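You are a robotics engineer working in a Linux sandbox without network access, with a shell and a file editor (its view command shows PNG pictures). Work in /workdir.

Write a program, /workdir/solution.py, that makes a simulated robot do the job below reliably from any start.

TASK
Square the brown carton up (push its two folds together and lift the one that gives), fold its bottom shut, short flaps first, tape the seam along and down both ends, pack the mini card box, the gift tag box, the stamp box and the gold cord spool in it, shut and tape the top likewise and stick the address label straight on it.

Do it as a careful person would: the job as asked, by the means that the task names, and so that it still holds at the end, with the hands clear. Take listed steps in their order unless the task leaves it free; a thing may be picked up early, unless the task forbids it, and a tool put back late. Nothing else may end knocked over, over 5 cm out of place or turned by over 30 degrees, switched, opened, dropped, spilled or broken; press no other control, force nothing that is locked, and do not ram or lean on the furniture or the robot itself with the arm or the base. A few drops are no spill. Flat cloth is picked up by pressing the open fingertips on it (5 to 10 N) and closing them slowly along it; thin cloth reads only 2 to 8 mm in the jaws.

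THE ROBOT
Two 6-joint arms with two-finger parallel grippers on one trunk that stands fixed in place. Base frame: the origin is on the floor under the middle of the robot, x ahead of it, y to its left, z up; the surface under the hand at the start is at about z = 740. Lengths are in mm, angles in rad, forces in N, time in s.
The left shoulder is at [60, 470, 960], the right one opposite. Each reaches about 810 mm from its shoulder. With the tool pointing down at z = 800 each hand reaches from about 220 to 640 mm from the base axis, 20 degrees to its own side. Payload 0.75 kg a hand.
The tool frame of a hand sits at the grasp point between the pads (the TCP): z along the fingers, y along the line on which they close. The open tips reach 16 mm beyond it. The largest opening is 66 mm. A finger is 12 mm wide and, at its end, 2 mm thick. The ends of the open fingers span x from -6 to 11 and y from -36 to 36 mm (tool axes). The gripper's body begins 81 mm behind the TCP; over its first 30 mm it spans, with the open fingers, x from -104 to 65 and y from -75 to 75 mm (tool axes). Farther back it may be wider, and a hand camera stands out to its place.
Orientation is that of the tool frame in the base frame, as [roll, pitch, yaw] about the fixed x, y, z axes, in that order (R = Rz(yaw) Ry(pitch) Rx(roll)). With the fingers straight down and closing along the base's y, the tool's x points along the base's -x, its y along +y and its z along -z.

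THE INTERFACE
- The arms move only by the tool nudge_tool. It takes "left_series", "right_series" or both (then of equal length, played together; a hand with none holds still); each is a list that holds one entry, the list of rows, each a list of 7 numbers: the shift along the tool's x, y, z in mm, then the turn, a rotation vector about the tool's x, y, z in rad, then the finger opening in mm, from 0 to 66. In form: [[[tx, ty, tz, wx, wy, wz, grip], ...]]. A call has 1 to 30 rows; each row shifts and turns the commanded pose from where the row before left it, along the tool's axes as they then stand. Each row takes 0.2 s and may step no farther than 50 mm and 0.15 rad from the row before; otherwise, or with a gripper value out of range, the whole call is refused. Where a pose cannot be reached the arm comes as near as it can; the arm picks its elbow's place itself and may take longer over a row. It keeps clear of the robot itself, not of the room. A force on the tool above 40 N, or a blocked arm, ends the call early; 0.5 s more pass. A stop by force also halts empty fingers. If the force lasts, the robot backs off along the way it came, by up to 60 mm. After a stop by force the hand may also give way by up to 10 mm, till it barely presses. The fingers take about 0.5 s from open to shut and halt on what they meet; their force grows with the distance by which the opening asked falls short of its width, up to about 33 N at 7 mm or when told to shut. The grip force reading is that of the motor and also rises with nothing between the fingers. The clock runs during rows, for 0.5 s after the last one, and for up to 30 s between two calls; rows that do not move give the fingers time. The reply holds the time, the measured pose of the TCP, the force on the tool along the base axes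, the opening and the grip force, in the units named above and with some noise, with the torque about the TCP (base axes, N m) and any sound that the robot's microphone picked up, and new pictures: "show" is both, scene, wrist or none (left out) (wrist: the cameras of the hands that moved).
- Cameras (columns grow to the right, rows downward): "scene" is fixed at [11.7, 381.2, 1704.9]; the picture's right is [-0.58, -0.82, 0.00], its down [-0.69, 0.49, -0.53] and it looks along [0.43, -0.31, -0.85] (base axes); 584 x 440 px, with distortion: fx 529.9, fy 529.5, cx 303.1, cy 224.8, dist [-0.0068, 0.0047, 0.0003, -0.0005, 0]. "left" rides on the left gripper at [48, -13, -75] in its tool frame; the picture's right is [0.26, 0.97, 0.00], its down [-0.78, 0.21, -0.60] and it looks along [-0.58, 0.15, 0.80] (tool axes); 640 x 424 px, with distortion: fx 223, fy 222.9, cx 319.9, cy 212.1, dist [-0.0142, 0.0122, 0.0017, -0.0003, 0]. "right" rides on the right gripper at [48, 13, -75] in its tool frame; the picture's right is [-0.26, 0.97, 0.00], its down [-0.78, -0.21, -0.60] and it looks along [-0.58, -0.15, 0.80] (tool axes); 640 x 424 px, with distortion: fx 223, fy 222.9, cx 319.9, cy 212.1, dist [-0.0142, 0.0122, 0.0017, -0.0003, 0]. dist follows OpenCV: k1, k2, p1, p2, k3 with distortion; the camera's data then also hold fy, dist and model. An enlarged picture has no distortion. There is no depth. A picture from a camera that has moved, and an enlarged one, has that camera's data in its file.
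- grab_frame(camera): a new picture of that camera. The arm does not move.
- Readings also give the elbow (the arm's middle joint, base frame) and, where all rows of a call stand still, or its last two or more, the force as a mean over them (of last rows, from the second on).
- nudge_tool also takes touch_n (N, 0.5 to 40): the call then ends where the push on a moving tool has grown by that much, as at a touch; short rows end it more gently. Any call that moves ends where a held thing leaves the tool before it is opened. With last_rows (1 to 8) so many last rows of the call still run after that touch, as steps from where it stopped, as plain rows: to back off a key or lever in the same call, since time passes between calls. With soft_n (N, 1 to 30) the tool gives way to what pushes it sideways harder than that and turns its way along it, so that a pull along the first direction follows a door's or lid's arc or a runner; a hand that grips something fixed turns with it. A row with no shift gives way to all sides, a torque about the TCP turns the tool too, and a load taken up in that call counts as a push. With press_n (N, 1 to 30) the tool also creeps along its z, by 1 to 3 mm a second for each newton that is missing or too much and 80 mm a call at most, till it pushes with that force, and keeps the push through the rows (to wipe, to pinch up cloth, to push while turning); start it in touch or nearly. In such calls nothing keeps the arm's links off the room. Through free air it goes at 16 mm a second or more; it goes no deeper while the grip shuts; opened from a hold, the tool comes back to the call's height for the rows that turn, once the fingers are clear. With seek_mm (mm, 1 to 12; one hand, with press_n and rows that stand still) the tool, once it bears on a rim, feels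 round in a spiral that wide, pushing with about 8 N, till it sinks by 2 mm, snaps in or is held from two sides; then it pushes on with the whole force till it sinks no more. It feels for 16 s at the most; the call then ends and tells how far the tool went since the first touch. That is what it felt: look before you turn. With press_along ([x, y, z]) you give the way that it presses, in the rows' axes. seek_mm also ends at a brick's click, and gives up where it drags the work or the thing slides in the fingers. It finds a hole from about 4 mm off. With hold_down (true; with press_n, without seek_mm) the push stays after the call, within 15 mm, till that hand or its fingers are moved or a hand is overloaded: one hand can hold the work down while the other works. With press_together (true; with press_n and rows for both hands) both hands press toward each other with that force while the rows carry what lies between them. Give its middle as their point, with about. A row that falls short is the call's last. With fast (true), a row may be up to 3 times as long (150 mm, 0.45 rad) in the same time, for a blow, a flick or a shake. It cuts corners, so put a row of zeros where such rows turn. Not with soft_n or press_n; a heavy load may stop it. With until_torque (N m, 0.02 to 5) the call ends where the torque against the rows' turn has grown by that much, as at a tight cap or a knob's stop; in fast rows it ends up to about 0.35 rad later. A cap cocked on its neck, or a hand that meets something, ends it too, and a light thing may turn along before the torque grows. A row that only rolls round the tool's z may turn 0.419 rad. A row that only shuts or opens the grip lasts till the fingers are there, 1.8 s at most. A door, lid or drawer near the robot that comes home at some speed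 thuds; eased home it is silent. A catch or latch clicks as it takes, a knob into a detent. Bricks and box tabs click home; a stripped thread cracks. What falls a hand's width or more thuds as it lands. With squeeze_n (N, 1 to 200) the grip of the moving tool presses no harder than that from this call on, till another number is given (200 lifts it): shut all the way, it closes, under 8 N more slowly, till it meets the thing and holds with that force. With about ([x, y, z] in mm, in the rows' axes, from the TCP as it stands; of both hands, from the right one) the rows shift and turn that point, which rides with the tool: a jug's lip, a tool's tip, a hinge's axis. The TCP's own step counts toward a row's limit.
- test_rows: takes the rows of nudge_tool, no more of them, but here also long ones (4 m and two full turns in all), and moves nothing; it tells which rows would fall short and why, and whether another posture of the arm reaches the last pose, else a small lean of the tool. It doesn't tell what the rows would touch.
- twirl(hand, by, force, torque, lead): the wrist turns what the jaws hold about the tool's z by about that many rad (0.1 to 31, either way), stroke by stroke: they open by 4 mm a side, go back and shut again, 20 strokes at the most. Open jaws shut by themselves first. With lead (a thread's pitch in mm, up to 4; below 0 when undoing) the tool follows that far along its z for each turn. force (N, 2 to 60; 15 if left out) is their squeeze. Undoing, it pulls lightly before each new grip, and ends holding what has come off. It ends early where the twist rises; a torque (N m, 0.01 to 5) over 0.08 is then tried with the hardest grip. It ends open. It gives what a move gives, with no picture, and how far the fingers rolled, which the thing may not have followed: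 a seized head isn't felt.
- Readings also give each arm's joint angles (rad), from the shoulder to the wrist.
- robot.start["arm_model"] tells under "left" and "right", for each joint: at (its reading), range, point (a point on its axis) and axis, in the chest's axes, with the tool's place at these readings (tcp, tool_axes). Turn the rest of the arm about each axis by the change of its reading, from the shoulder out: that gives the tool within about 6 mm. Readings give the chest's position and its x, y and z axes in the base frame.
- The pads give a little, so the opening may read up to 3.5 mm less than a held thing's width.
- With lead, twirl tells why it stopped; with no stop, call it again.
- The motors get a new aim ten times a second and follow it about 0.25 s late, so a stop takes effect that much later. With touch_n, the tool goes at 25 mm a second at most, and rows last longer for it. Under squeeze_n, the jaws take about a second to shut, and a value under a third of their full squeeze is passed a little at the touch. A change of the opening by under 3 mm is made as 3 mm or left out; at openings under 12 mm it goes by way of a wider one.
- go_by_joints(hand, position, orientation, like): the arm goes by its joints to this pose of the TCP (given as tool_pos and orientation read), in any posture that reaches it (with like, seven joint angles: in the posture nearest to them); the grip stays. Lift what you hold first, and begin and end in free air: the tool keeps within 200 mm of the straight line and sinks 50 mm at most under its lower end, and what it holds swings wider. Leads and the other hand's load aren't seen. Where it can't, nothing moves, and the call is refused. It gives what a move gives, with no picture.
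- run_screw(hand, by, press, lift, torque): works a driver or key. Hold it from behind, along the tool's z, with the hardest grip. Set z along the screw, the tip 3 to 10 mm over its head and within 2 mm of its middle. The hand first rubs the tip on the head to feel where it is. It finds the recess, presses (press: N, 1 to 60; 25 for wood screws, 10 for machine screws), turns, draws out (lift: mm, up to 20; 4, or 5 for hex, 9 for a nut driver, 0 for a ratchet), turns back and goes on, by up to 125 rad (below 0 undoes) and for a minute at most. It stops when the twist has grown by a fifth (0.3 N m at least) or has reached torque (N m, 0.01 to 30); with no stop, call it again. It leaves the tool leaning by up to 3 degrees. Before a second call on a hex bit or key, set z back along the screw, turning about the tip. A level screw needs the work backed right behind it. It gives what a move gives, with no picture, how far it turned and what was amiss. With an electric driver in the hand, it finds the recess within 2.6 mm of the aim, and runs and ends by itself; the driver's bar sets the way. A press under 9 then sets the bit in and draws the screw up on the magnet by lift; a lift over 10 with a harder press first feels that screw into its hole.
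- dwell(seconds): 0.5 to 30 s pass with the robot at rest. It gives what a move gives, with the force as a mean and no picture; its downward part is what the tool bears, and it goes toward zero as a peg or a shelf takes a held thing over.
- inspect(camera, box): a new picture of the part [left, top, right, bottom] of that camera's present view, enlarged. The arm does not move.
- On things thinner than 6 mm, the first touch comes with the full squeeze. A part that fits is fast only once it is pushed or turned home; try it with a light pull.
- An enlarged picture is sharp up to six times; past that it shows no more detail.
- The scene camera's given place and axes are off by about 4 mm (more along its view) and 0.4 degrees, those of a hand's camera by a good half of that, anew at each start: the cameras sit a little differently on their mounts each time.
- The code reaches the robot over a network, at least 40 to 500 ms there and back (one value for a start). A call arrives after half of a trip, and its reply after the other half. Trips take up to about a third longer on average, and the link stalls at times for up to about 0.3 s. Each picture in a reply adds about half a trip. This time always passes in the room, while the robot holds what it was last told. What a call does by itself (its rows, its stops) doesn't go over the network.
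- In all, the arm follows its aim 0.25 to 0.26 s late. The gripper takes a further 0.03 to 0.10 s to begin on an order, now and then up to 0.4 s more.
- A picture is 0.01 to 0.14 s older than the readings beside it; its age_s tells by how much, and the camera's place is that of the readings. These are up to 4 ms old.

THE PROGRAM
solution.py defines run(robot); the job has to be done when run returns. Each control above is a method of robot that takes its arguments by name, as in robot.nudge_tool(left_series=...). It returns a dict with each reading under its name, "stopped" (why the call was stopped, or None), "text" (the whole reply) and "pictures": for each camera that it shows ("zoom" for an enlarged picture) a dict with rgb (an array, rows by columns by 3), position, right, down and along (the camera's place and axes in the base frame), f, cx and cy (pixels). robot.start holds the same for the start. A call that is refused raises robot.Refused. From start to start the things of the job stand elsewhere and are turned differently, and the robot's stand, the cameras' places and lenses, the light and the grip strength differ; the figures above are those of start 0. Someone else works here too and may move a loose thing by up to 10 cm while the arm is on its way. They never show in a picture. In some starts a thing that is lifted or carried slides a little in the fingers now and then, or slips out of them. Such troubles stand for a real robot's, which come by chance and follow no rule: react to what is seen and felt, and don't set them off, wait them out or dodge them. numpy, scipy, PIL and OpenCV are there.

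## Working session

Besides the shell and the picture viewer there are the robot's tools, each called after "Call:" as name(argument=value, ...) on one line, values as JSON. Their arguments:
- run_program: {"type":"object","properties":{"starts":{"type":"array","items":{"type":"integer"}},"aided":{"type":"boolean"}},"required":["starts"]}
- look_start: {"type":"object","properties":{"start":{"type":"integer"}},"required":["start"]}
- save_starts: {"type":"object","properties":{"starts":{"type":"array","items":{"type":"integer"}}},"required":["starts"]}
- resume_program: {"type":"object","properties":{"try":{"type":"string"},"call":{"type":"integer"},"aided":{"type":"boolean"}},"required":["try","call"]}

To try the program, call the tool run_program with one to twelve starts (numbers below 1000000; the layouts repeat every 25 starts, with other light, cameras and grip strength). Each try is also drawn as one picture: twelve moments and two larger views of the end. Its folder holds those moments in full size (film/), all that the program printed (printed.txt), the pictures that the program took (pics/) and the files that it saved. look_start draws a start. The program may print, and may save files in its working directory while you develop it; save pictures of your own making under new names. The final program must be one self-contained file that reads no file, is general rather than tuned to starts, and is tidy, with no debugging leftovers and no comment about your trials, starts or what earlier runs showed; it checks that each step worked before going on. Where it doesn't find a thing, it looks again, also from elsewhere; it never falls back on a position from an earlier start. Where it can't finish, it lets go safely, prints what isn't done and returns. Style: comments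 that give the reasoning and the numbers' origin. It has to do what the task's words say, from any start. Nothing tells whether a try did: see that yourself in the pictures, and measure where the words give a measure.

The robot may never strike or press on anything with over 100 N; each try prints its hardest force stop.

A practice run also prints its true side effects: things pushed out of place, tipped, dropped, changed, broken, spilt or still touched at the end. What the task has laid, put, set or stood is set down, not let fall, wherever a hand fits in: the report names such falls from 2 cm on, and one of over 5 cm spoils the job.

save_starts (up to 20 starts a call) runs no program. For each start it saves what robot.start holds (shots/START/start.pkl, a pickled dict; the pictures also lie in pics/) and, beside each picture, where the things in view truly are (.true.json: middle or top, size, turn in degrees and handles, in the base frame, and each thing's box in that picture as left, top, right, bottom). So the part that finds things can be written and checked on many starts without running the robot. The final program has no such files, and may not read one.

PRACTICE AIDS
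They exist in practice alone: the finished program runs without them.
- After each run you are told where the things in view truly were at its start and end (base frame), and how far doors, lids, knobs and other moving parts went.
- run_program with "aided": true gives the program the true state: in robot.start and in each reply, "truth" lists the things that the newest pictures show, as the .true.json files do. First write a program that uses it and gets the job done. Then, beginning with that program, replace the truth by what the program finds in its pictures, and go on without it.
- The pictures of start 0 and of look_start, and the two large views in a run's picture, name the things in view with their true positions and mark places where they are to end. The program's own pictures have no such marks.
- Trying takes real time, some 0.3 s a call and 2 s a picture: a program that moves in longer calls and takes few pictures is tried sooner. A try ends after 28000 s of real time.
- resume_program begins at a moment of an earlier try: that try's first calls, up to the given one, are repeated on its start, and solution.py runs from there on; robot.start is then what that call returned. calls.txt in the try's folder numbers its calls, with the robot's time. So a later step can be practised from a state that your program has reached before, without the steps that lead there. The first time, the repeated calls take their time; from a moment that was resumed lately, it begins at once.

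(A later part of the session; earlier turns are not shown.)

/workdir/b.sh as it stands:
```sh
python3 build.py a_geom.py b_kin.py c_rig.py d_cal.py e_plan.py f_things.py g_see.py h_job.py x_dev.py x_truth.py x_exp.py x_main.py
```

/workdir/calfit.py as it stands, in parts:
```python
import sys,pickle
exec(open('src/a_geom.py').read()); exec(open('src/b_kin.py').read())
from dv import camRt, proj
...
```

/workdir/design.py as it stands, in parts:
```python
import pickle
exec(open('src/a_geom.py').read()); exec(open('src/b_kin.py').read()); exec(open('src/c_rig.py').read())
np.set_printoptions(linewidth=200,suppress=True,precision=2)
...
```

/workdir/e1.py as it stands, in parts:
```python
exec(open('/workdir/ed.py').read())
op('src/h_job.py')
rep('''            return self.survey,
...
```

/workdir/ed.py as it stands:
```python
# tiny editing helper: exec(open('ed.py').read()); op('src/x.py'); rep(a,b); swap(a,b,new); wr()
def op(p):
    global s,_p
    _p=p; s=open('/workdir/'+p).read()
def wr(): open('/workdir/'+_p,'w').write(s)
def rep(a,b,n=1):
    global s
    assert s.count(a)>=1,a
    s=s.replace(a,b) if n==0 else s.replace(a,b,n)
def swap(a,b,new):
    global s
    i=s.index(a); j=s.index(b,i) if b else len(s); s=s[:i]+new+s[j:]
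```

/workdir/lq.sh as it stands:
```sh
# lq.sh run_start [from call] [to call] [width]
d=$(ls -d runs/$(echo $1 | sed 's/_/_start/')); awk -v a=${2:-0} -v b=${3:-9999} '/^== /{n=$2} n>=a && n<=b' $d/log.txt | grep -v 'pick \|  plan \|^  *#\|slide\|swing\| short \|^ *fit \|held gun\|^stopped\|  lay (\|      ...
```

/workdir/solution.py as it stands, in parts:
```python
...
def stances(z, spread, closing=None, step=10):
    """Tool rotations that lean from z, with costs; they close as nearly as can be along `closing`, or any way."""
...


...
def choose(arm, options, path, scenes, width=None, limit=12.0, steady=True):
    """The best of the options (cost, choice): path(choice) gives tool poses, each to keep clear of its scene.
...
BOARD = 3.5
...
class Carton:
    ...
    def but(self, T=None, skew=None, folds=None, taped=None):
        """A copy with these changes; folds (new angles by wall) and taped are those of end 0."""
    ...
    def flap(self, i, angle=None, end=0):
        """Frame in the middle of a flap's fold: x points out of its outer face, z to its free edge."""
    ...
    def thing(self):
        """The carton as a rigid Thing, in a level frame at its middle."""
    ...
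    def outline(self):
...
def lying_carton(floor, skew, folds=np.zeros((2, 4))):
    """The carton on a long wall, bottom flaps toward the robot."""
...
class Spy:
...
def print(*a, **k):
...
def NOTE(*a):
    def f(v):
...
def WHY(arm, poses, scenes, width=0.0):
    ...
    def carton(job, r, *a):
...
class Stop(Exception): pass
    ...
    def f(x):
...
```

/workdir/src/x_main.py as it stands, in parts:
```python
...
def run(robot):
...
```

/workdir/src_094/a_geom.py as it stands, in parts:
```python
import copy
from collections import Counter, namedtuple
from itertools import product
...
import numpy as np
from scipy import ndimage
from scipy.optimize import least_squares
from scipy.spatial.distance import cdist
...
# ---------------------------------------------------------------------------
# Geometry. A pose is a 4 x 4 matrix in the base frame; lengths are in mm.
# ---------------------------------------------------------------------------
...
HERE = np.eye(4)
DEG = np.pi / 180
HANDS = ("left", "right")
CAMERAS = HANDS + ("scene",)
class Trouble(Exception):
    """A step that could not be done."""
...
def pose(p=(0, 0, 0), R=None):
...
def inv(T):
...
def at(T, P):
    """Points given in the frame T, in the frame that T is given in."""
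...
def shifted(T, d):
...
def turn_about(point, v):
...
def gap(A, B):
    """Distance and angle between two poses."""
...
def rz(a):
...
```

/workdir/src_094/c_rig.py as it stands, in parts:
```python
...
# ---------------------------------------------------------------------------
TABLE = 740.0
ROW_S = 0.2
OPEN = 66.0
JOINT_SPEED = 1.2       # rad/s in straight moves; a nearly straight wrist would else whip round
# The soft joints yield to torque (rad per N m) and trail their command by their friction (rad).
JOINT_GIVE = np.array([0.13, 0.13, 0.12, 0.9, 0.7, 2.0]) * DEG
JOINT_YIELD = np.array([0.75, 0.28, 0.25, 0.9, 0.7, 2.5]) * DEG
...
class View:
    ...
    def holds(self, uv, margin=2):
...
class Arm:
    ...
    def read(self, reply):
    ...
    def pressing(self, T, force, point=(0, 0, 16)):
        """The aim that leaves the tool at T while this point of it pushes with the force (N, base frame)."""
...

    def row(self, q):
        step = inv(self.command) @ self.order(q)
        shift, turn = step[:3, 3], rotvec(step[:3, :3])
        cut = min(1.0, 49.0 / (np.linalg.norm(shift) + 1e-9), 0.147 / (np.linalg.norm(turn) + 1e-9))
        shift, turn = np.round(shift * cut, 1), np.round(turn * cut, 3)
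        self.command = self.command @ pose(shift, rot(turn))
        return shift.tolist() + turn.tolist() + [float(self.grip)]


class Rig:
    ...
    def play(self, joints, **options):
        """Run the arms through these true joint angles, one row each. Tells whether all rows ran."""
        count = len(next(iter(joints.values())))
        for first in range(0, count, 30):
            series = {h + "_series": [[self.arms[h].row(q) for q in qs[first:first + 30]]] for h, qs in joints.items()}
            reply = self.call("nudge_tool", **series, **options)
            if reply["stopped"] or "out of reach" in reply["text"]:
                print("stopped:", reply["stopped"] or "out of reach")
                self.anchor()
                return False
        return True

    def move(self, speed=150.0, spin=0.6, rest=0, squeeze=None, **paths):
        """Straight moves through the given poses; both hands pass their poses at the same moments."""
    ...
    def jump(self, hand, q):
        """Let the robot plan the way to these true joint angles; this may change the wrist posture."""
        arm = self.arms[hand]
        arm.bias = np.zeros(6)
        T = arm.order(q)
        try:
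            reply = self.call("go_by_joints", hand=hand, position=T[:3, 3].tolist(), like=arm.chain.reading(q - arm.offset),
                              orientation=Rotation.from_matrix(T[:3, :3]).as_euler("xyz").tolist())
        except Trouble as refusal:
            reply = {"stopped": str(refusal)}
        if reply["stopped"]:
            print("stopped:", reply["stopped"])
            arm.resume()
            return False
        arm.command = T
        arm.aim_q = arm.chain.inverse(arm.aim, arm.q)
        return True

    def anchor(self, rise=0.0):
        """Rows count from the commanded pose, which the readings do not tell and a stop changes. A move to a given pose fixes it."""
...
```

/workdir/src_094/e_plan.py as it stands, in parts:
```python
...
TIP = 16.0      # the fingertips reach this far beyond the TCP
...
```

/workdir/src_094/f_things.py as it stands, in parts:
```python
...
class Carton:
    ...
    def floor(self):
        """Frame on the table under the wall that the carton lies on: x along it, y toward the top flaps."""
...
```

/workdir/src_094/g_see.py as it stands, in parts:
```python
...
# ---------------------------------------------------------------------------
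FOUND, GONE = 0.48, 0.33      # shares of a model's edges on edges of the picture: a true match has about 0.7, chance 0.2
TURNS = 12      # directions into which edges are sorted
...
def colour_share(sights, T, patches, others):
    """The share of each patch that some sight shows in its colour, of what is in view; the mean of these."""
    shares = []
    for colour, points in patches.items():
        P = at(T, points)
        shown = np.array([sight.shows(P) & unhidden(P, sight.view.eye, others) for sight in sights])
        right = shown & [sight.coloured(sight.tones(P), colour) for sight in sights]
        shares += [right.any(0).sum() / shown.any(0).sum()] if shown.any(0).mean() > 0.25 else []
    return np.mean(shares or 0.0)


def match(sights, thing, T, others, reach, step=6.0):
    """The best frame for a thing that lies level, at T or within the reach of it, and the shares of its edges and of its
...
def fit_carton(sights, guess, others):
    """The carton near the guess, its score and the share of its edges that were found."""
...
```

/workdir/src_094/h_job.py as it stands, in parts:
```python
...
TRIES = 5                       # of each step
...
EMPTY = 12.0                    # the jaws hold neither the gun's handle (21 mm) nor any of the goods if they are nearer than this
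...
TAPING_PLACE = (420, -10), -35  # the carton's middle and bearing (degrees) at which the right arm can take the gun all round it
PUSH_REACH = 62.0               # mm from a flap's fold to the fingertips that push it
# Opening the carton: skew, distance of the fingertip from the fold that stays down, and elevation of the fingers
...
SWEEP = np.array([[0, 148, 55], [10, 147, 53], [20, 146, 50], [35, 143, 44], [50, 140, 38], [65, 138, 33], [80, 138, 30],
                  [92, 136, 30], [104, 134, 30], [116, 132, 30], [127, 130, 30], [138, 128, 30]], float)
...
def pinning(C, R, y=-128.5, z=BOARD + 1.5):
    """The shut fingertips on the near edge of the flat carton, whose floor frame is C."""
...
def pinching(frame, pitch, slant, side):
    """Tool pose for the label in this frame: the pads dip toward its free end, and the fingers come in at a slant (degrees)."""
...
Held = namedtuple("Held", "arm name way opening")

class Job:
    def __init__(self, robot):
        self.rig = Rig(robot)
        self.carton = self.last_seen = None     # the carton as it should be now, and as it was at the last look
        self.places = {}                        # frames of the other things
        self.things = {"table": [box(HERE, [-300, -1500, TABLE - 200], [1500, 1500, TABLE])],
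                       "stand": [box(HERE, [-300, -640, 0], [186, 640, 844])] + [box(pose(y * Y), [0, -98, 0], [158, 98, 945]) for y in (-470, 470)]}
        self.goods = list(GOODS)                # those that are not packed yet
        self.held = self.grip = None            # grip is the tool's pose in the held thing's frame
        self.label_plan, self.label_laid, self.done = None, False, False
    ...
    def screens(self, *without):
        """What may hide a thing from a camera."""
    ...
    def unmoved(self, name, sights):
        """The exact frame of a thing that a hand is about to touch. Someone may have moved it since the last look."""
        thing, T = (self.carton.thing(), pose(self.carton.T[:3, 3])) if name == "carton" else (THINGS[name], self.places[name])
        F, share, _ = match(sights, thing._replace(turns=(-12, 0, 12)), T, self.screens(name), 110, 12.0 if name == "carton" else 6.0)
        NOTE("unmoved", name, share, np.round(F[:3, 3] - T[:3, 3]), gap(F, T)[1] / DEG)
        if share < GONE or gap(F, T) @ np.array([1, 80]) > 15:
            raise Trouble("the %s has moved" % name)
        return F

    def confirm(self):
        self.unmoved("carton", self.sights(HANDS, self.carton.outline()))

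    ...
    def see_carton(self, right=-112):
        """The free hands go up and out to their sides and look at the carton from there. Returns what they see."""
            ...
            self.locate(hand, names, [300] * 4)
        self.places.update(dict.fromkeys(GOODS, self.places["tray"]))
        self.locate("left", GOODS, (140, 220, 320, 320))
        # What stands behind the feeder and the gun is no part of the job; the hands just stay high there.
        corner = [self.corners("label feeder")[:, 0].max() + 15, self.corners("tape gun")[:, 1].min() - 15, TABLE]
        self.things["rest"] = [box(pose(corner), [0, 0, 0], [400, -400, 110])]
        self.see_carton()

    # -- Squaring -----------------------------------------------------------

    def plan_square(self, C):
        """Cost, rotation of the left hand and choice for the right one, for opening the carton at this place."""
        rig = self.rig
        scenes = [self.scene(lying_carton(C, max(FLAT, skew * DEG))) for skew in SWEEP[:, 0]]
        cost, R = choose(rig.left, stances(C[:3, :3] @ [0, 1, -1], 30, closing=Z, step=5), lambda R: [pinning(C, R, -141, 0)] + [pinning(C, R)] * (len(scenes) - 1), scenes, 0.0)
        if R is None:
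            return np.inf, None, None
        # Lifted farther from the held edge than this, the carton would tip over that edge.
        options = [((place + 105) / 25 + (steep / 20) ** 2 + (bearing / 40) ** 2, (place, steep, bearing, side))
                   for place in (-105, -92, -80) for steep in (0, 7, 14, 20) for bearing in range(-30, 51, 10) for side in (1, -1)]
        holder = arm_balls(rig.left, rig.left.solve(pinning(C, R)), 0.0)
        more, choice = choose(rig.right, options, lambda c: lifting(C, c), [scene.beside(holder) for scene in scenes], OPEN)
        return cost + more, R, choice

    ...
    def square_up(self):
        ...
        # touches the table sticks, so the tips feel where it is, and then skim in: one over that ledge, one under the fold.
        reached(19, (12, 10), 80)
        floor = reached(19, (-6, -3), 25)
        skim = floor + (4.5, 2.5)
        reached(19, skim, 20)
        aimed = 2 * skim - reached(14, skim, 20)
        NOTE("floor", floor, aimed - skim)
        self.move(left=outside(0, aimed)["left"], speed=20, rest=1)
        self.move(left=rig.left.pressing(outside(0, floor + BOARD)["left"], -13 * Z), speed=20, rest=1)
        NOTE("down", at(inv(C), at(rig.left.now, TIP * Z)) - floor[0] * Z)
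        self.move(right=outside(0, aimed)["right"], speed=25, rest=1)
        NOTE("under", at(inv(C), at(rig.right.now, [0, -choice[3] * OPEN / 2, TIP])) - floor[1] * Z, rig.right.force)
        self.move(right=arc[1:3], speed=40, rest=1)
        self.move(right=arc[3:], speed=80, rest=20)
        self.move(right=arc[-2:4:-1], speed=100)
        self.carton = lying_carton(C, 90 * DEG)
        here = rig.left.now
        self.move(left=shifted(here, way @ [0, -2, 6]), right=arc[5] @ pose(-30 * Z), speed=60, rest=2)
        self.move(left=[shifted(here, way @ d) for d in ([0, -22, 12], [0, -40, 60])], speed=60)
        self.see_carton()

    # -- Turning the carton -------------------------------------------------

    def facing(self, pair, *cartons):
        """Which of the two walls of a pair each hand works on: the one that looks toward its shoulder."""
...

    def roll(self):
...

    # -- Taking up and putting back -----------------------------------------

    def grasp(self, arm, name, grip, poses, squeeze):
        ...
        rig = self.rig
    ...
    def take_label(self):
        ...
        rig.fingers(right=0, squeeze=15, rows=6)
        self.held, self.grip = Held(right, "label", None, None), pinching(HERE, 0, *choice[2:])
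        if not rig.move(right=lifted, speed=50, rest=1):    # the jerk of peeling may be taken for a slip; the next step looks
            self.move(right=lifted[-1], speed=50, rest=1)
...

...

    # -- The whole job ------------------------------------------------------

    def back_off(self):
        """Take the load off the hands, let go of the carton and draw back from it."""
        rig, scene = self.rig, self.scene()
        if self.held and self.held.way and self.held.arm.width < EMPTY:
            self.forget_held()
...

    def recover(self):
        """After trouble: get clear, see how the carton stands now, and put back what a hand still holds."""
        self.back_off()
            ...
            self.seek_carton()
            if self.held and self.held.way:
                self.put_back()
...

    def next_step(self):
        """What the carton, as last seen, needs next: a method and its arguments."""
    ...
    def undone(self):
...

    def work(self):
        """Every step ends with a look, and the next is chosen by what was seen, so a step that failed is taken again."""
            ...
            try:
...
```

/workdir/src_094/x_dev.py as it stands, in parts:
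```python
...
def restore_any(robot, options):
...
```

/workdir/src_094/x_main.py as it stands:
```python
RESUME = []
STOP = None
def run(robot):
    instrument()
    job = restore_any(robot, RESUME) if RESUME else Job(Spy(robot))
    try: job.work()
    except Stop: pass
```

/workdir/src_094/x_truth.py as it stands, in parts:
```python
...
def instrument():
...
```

```bash
cd /workdir; python3 - <<'E'
exec(open('/workdir/ed.py').read())
op('src/a_geom.py')
rep('import copy\n','''"""Erect a carton, tape its bottom, pack four goods in it, shut and tape its top, and label it.

The arms are soft and their readings are off by degrees, so they are first calibrated against the cameras. From then
on a model of the carton, fitted to the edges in the pictures, tells after each step what it needs next:

    square up - stand up - flare the long flaps - crease the short, then the long flaps - tape -
    roll over - stand up - flare - pack - crease - tape - label

Every grip and push is chosen from many candidates, as the one that keeps the arms clear of their stops, of each other
and of the things around. Lengths are in mm, forces in N, and angles in rad unless they are said to be in degrees.
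"""
import copy
''')
rep('from scipy import ndimage\n','')
rep('# Geometry. A pose is a 4 x 4 matrix in the base frame; lengths are in mm.','# Geometry. A pose is a 4 x 4 matrix, in the base frame unless said otherwise.')
wr()
op('src/c_rig.py')
rep('print("stopped:", reply["stopped"] or "out of reach")','print("A move ended early: %s." % (reply["stopped"] or "out of reach"))')
rep('print("stopped:", reply["stopped"])','print("A move ended early: %s." % reply["stopped"])')
rep('''TABLE = 740.0
ROW_S = 0.2
OPEN = 66.0
''','''TABLE = 740.0           # the table's height, the time of a row and the widest opening, as the robot's manual gives them
ROW_S = 0.2
OPEN = 66.0
''')
rep('''# The soft joints yield to torque (rad per N m) and trail their command by their friction (rad).
''','''# Fitted to commanded and read joint angles: how far the soft joints give under the arm's own weight and yield to other
# torque (rad per N m), and by how much their friction leaves them behind the command.
''')
rep('''    def row(self, q):
''','''    def row(self, q):
        """The next row toward these angles, kept just within the limits of 50 mm and 0.15 rad."""
''')
wr()
op('src/g_see.py')
rep('''of what is in view; the mean of these."""''','''of what is in view; the mean of these, or a half if none is in view."""''')
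rep('return np.mean(shares or 0.0)','return np.mean(shares or 0.5)')
rep('FOUND, GONE = 0.48, 0.33      # shares of a model\'s edges on edges of the picture: a true match has about 0.7, chance 0.2',
    '# Shares of a model\'s edges that lie on edges of the picture: a true match has about 0.75, chance gives 0.2.\nSURE, FOUND, GONE = 0.62, 0.48, 0.33')
wr()
op('src/h_job.py')
swap('''        F, share, _ = match(sights, thing._replace''','''        if share < GONE or gap''','''        for reach, turns in ((0, [0]), (110, [-12, 0, 12])):
            F, share, _ = match(sights, thing._replace(turns=turns), T, self.screens(name), reach, 12.0 if name == "carton" else 6.0)
            if share > SURE:
                break
        NOTE("unmoved", name, share, np.round(F[:3, 3] - T[:3, 3]), gap(F, T)[1] / DEG)
''')
rep('self.unmoved("carton", self.sights(HANDS, self.carton.outline()))','self.unmoved("carton", self.sights(CAMERAS, self.carton.outline()))')
# squaring
rep('''        cost, R = choose(rig.left, stances(C[:3, :3] @ [0, 1, -1], 30, closing=Z, step=5), lambda R: [pinning(C, R, -141, 0)] + [pinning(C, R)] * (len(scenes) - 1), scenes, 0.0)
''','''
        def holding(R):
            return [pinning(C, R, -141, 0)] + [pinning(C, R @ rz({80: ROCK, 92: -ROCK}.get(skew, 0))) for skew in SWEEP[1:, 0]]

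        cost, R = choose(rig.left, stances(C[:3, :3] @ [0, 1, -1], 30, closing=Z, step=5), holding, scenes, 0.0)
''')
rep('''PUSH_REACH = 62.0 ''','''ROCK = 20 * DEG                 # rolled this far, one corner of a fingertip (12 mm wide) levers the other out of the board
PUSH_REACH = 62.0 ''')
rep('floor + BOARD)["left"], -13 * Z)','floor + BOARD)["left"], -12 * Z)')
swap('''        self.move(right=arc[1:3], speed=40, rest=1)''','''    # -- Turning the carton''','''        self.move(right=arc[1:], speed=45, rest=18)     # slowly: the folds are the stiffer the faster they are bent
        self.move(right=arc[-2:4:-1] + [arc[5] @ pose(-30 * Z)], speed=100)
        self.carton = lying_carton(C, 90 * DEG)
        self.unpin(C)
        self.see_carton()

    def unpin(self, C):
        """Take the left hand off the lowest flap. A fingertip may have dug into the board and would carry the carton off,
        so the hand rocks from corner to corner first, and then a look tells whether the flap has stayed on the table."""
        left, lying = self.rig.left, self.carton
        here = left.now
        away = [shifted(here, C[:3, :3] @ d) for d in ([0, -2, 12], [0, -22, 18], [0, -40, 60])]
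        hung = lying.but(T=C @ pose(-47 * Y) @ turn_about(130 * Y, -13 * DEG * X) @ inv(C) @ lying.T)       # its edge at away[-1]
        for _ in range(3):
            self.move(left=[left.pressing(here @ pose(R=rz(k * ROCK)), -3 * Z) for k in (0, 1, -1)], speed=40, spin=0.4)
            self.move(left=[away[0] @ pose(R=rz(-ROCK))] + away[1:], speed=60, rest=1)
            sights = self.sights(CAMERAS, lying.outline())
            scores = [fit_carton(sights, guess, self.screens("carton"))[1] for guess in (lying, hung)]
            NOTE("unpin", *scores)
            if scores[1] < 1.2 * scores[0]:
                return
        raise Trouble("the carton clings to the left hand")

''')
# classes
rep('''class Job:
    def __init__(self, robot):''','''class Workplace:
    """Where things are, how to look at them and how to get about between them."""

    def __init__(self, robot):''')
rep('''    # -- Squaring -----------------------------------------------------------
''','''
class Folding(Workplace):
    """Opening, turning and folding the carton."""

    # -- Squaring -----------------------------------------------------------
''')
rep('''    # -- Taking up and putting back -----------------------------------------
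''','''
class Packing(Folding):
    """The steps in which a hand brings something to the carton: the tape, the goods and the label."""

    # -- Taking up and putting back -----------------------------------------
''')
rep('''    # -- The whole job ------------------------------------------------------

''','''
class Job(Packing):
    """The order of the steps, and what to do when one goes wrong."""

''')
rep('''        self.held, self.grip = Held(right, "label", None, None), pinching(HERE, 0, *choice[2:])
''','''        self.grip = pinching(HERE, 0, *choice[2:])
        self.held = Held(right, "label", [T @ inv(self.grip) for T in [take] + lifted], 12)
''')
rep('if self.held and self.held.way and self.held.arm.width < EMPTY:','if self.held and self.held.name != "label" and self.held.arm.width < EMPTY:')
rep('''    def recover(self):
        """After trouble: get clear, see how the carton stands now, and put back what a hand still holds."""''','''    def recover(self, keep=None):
        """After trouble: get clear, see how the carton stands now, and put back what a hand holds, unless it is to keep it."""''')
rep('if self.held and self.held.way:','if self.held and self.held.name != keep:')
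swap('''    def work(self):''',None,'''    def attempt(self, action, *arguments):
        """Tells whether the action ran through. A ValueError comes from a fit to pictures that show next to nothing."""
        try:
            action(*arguments)
        except (Trouble, ValueError) as trouble:
            print("Trouble: %s." % trouble)
            NOTE(traceback.format_exc() if isinstance(trouble, ValueError) else [f.name for f in traceback.extract_tb(trouble.__traceback__) if f.name != "g"][1:])
            return False
        return True

    def work(self):
        """Every step ends with a look, and the next is chosen by what was seen, so a step that failed is taken again."""
        tries = Counter()
        while not self.done:
            step = self.next_step()
            stage = step, self.last_seen and self.last_seen.taped
            tries[stage] += 1
            if tries[stage] > TRIES or not (self.attempt(*step) or any(self.attempt(self.recover, "label") for _ in range(3))):
                self.attempt(self.recover)
                print("Not done: %s." % ", ".join(self.undone()))
                return
''')
wr()
E
grep -n ndimage src/*.py; cp src/main_std.txt src/x_main.py
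cat > final.py <<'E'
# final.py: the clean program, without the development hooks
import re
parts='a_geom b_kin c_rig d_cal e_plan f_things g_see h_job'.split()
s='\n\n\n'.join(open('/workdir/src/%s.py'%p).read().strip('\n') for p in parts)+'\n\n\ndef run(robot):\n    Job(robot).work()\n'
s=''.join(l for l in s.splitlines(True) if not re.match(r'\s*(NOTE\(|WHY\(|if cost > 3: WHY)',l))
assert 'NOTE' not in s and 'WHY' not in s
compile(s,'solution.py','exec'); open('/workdir/solution.py','w').write(s); print(s.count('\n'),'lines; longest',max(map(len,s.split('\n'))), 'over 140:',sum(len(l)>140 for l in s.split('\n')))
E
python3 final.py; sed -i "s/^RESUME = .*/RESUME = [('094_start106', 61), ('094_start103', 61)]/; s/^STOP = .*/STOP = ('flare', False)/" src/x_main.py; sh b.sh; sed -i "s/\\\\|^stopped/\\\\|^A move ended/" lq.sh; cat dall.py; timeout 500 python3 dr.py 094_106:61 2 | tail -12 | cut -c1-160
```

```text
2528 lines; longest 167 over 140: 34
# dall.py noise seed [layouts]: dry run of whole job on layouts; prints troubles, limits and high costs
exec(open('/workdir/fake.py').read())
import io, contextlib
def one(n):
    NOISE[:] = float(sys.argv[1]), np.random.default_rng(int(sys.argv[2]) + 100 * n)
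    job = fakejob(n); o = '%d:' % n
    if job is None: return o + ' -'
    for k in range(40):
        s = job.next_step(); f = io.StringIO(); t0 = time.process_time()
        try:
            with contextlib.redirect_stdout(f): s[0](*s[1:])
        except Trouble as t: return o + ' TROUBLE %s %s %s' % (s[0].__name__, t, cstr(job.carton))
        L = f.getvalue().split('\n'); c = [(float(m[2]), m[1]) for l in L if (m := re.match(r' +((?:pick|pack|label|square|slide|plan \[.*,).*?) (\d+\.\d\d) ', l))]
        if c and max(c)[0] > 4 and s[0].__name__ != 'flare': o += ' %s(%s %.1f)' % (s[0].__name__, max(c)[1][:22], max(c)[0])
        if time.process_time() - t0 > 12: o += ' %s(%.0fs)' % (s[0].__name__, time.process_time() - t0)
        for l in L:
            if '!!' in l: o += '\n   ' + squeeze(l)
        if job.done: return o + ' ok %d steps %d rows' % (k + 1, job.rig.rows)
    return o + ' LOOP ' + s[0].__name__
for r in pmap(one, [int(a) for a in sys.argv[3:]] or range(25)): print(r)
   pick look left 0.05 (112,46,0)
   pick look right 0.07 (-112,46,0)
   fit 0 1.00
   square 4.10 z[ 0.69  0.15 -0.71] y[-0.69 -0.15 -0.71] (-92,0,10,1)
   unmoved carton 1.00 [0. 0. 0.] 0.00
   floor [-6. -3.] [0. 0.]
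   down [  13.47 -128.04  -11.14]
   under [258.  -92.    2.5] [-6.9 -6.9 -1.7]
   unpin 0 0
   unpin 0 0
   unpin 0 0
Trouble the carton clings to the left hand
```

```bash
cd /workdir; python3 - <<'E'
exec(open('/workdir/ed.py').read())
op('src/h_job.py')
swap('''            scores = [fit_carton(sights, guess''','''                return
        raise Trouble("the carton clings''','''            (_, down, _), (_, up, share) = (fit_carton(sights, guess, self.screens("carton")) for guess in (lying, hung))
            NOTE("unpin", down, up, share)
            if share < FOUND or up <= 1.2 * down:
''')
wr()
E
sh b.sh
```

```text
(no output)
```

```bash
cd /workdir; cat > src/x_main.py <<'E'
RESUME = [('094_start106', 77)]
STOP = ('flare', False)
def run(robot):
    global ROCK
    instrument()
    job = restore_any(robot, RESUME); rig = job.rig; C = job.carton.floor(); left = rig.left
    job.carton = lying_carton(C, 90 * DEG)
    rig.anchor()
    here = left.now; tipz = at(here, TIP * Z)[2]
    rig.move(left=shifted(here, C[:3, :3] @ [0, 36, 0] + (TABLE + 2 - tipz) * Z), speed=40, rest=1)
    # first round without rocking, to try the check
    rock, ROCK = ROCK, 0.0; f = job.sights
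    def g(*a):
        global ROCK
        ROCK = rock; return f(*a)
    job.sights = g
    job.unpin(C); del job.sights
    job.see_carton()
    try: job.work()
    except Stop: pass
E
sh b.sh
```

```text
(no output)
```

Call:
resume_program(try="094_start106", call=90, aided=true)

```text
start 106: the program ran to its end; ended at 293 s after 60 calls; force stops 0; side effects: none; picture: runs/100_start106/film.png
truly, at the start (base frame, mm): brown carton middle [470.0, 208.0, 742.0], turned -80.0 degrees; mini card box middle [593.0, 449.0, 761.0], turned -93.0 degrees; brown carton inside top [426.0, 200.0, 823.0], turned -80.0 degrees; gift tag box middle [503.0, 452.0, 758.0], turned -98.0 degrees; stamp box middle [420.0, 508.0, 759.0], turned -91.0 degrees; gold cord spool middle [411.0, 413.0, 761.0], turned 85.0 degrees; address label middle [459.0, -347.0, 815.0], turned -88.0 degrees; brown carton back bottom flap middle [408.0, 34.0, 751.0], turned to 0.0 degrees (shut 90.0, open 0.0); brown carton left bottom flap middle [378.0, 222.0, 748.0], turned to 0.0 degrees (shut 90.0, open 0.0); brown carton front bottom flap middle [380.0, 192.0, 742.0], turned to 0.0 degrees (shut 90.0, open 0.0); brown carton left wall middle [464.0, 238.0, 748.0], turned to 2.0 degrees (shut 90.0, open 0.0); brown carton back wall middle [498.0, 51.0, 751.0], turned to 178.0 degrees (shut 90.0, open 0.0); goods tray middle [504.0, 457.0, 745.0], turned -95.0 degrees; brown carton left top flap middle [550.0, 253.0, 748.0], turned to 0.0 degrees (shut 90.0, open 0.0); brown carton front top flap middle [559.0, 224.0, 742.0], turned to 0.0 degrees (shut 90.0, open 0.0); brown carton back top flap middle [588.0, 67.0, 751.0], turned to 0.0 degrees (shut 90.0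, open 0.0)
truly, at the end (base frame, mm): brown carton middle [347.0, 204.0, 871.0], turned -90.0 degrees; mini card box middle [593.0, 449.0, 761.0], turned -93.0 degrees; gift tag box middle [503.0, 452.0, 758.0], turned -98.0 degrees; stamp box middle [420.0, 508.0, 759.0], turned -91.0 degrees; gold cord spool middle [411.0, 413.0, 761.0], turned 85.0 degrees; address label middle [459.0, -347.0, 815.0], turned -88.0 degrees; brown carton right bottom flap middle [428.0, 92.0, 959.0], turned to 1.4 degrees (shut 90.0, open 0.0); brown carton left bottom flap middle [428.0, 314.0, 959.0], turned to 1.1 degrees (shut 90.0, open 0.0); brown carton front bottom flap middle [347.0, 204.0, 963.0], turned to 0.0 degrees (shut 90.0, open 0.0); brown carton right wall middle [429.0, 91.0, 871.0], turned to 88.5 degrees (shut 90.0, open 0.0); brown carton left wall middle [428.0, 314.0, 871.0], turned to 88.5 degrees (shut 90.0, open 0.0); brown carton back bottom flap middle [511.0, 201.0, 963.0], turned to -1.2 degrees (shut 90.0, open 0.0); brown carton right top flap middle [428.0, 91.0, 784.0], turned to -0.0 degrees (shut 90.0, open 0.0); brown carton back wall middle [510.0, 201.0, 871.0], turned to 91.5 degrees (shut 90.0, open 0.0); brown carton left top flap middle [428.0, 314.0, 784.0], turned to 1.0 degrees (shut 90.0, open 0.0); brown carton front top flap middle [347.0, 204.0, 780.0], turned to 1.0 degrees (shut 90.0, open 0.0)
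truly, parts that move: brown carton back bottom flap turns from 90 (shut) to 0 (open) degrees: 0 at the start, -2.2 to 0 on the way, -1.2 at the end; brown carton left bottom flap turns from 90 (shut) to 0 (open) degrees: 0 at the start, 0 to 1.2 on the way, 1.1 at the end; brown carton front bottom flap turns from 90 (shut) to 0 (open) degrees: 0 at the start, -0.6 to 1.5 on the way, 0 at the end; brown carton left wall turns from 90 (shut) to 0 (open) degrees: 2 at the start, 2 to 135 on the way, 88.5 at the end; brown carton back wall turns from 90 (shut) to 0 (open) degrees: 178 at the start, 45 to 178 on the way, 91.5 at the end; brown carton left top flap turns from 90 (shut) to 0 (open) degrees: 0 at the start, 0 to 1 on the way, 1 at the end; brown carton front top flap turns from 90 (shut) to 0 (open) degrees: 0 at the start, 0 to 1.3 on the way, 1 at the end; brown carton back top flap turns from 90 (shut) to 0 (open) degrees: 0 at the start, 0 to 0.2 on the way, 0.2 at the end
```

```bash
cd /workdir; sh lq.sh 100_106 0 999 150 | uniq | head -30
```

```text
!! resume mismatch left [-1.22 0.53 1.98 1.16 0.89 2.4 ] [-1.25 0.5 1.98 1.12 0.93 2.41]
!! resume mismatch right [0.6 0.64 1.45 0.72 0.84 0.09] [ 0.66 0.61 1.47 1.23 0.83 -0.2 ]
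 unpin 7.76 322.53 0.86
 unpin 448.64 -2.73 0.23
[96] K[495 175 821] hd -82  skew 74 F0[1,-1,1,-1] err 1
== 96 square_up ; square 3.93 z[ 0.7 0.1 -0.71] y[-0.7 -0.1 -0.71] (-92,0,10,1)
 floor [-0.81 0.36] [-3.24 -3.96]
 down [ 23.33 -123.17 3.28]
 under [256.9 -89.97 2.52] [-7.1 -7.4 3.5]
 unpin 407.36 19.12 0.27
[122] K[492 197 824] hd -82  skew 90 F0[2,-1,1,1] err 1
== 122 stand_up ;[137] K[429 200 871] hd -90  skew 89 F0[1,-2,1,0] err 3
== 137 flare ;
```

```bash
cd /workdir; cp src/main_std.txt src/x_main.py; sh b.sh
```

```text
(no output)
```

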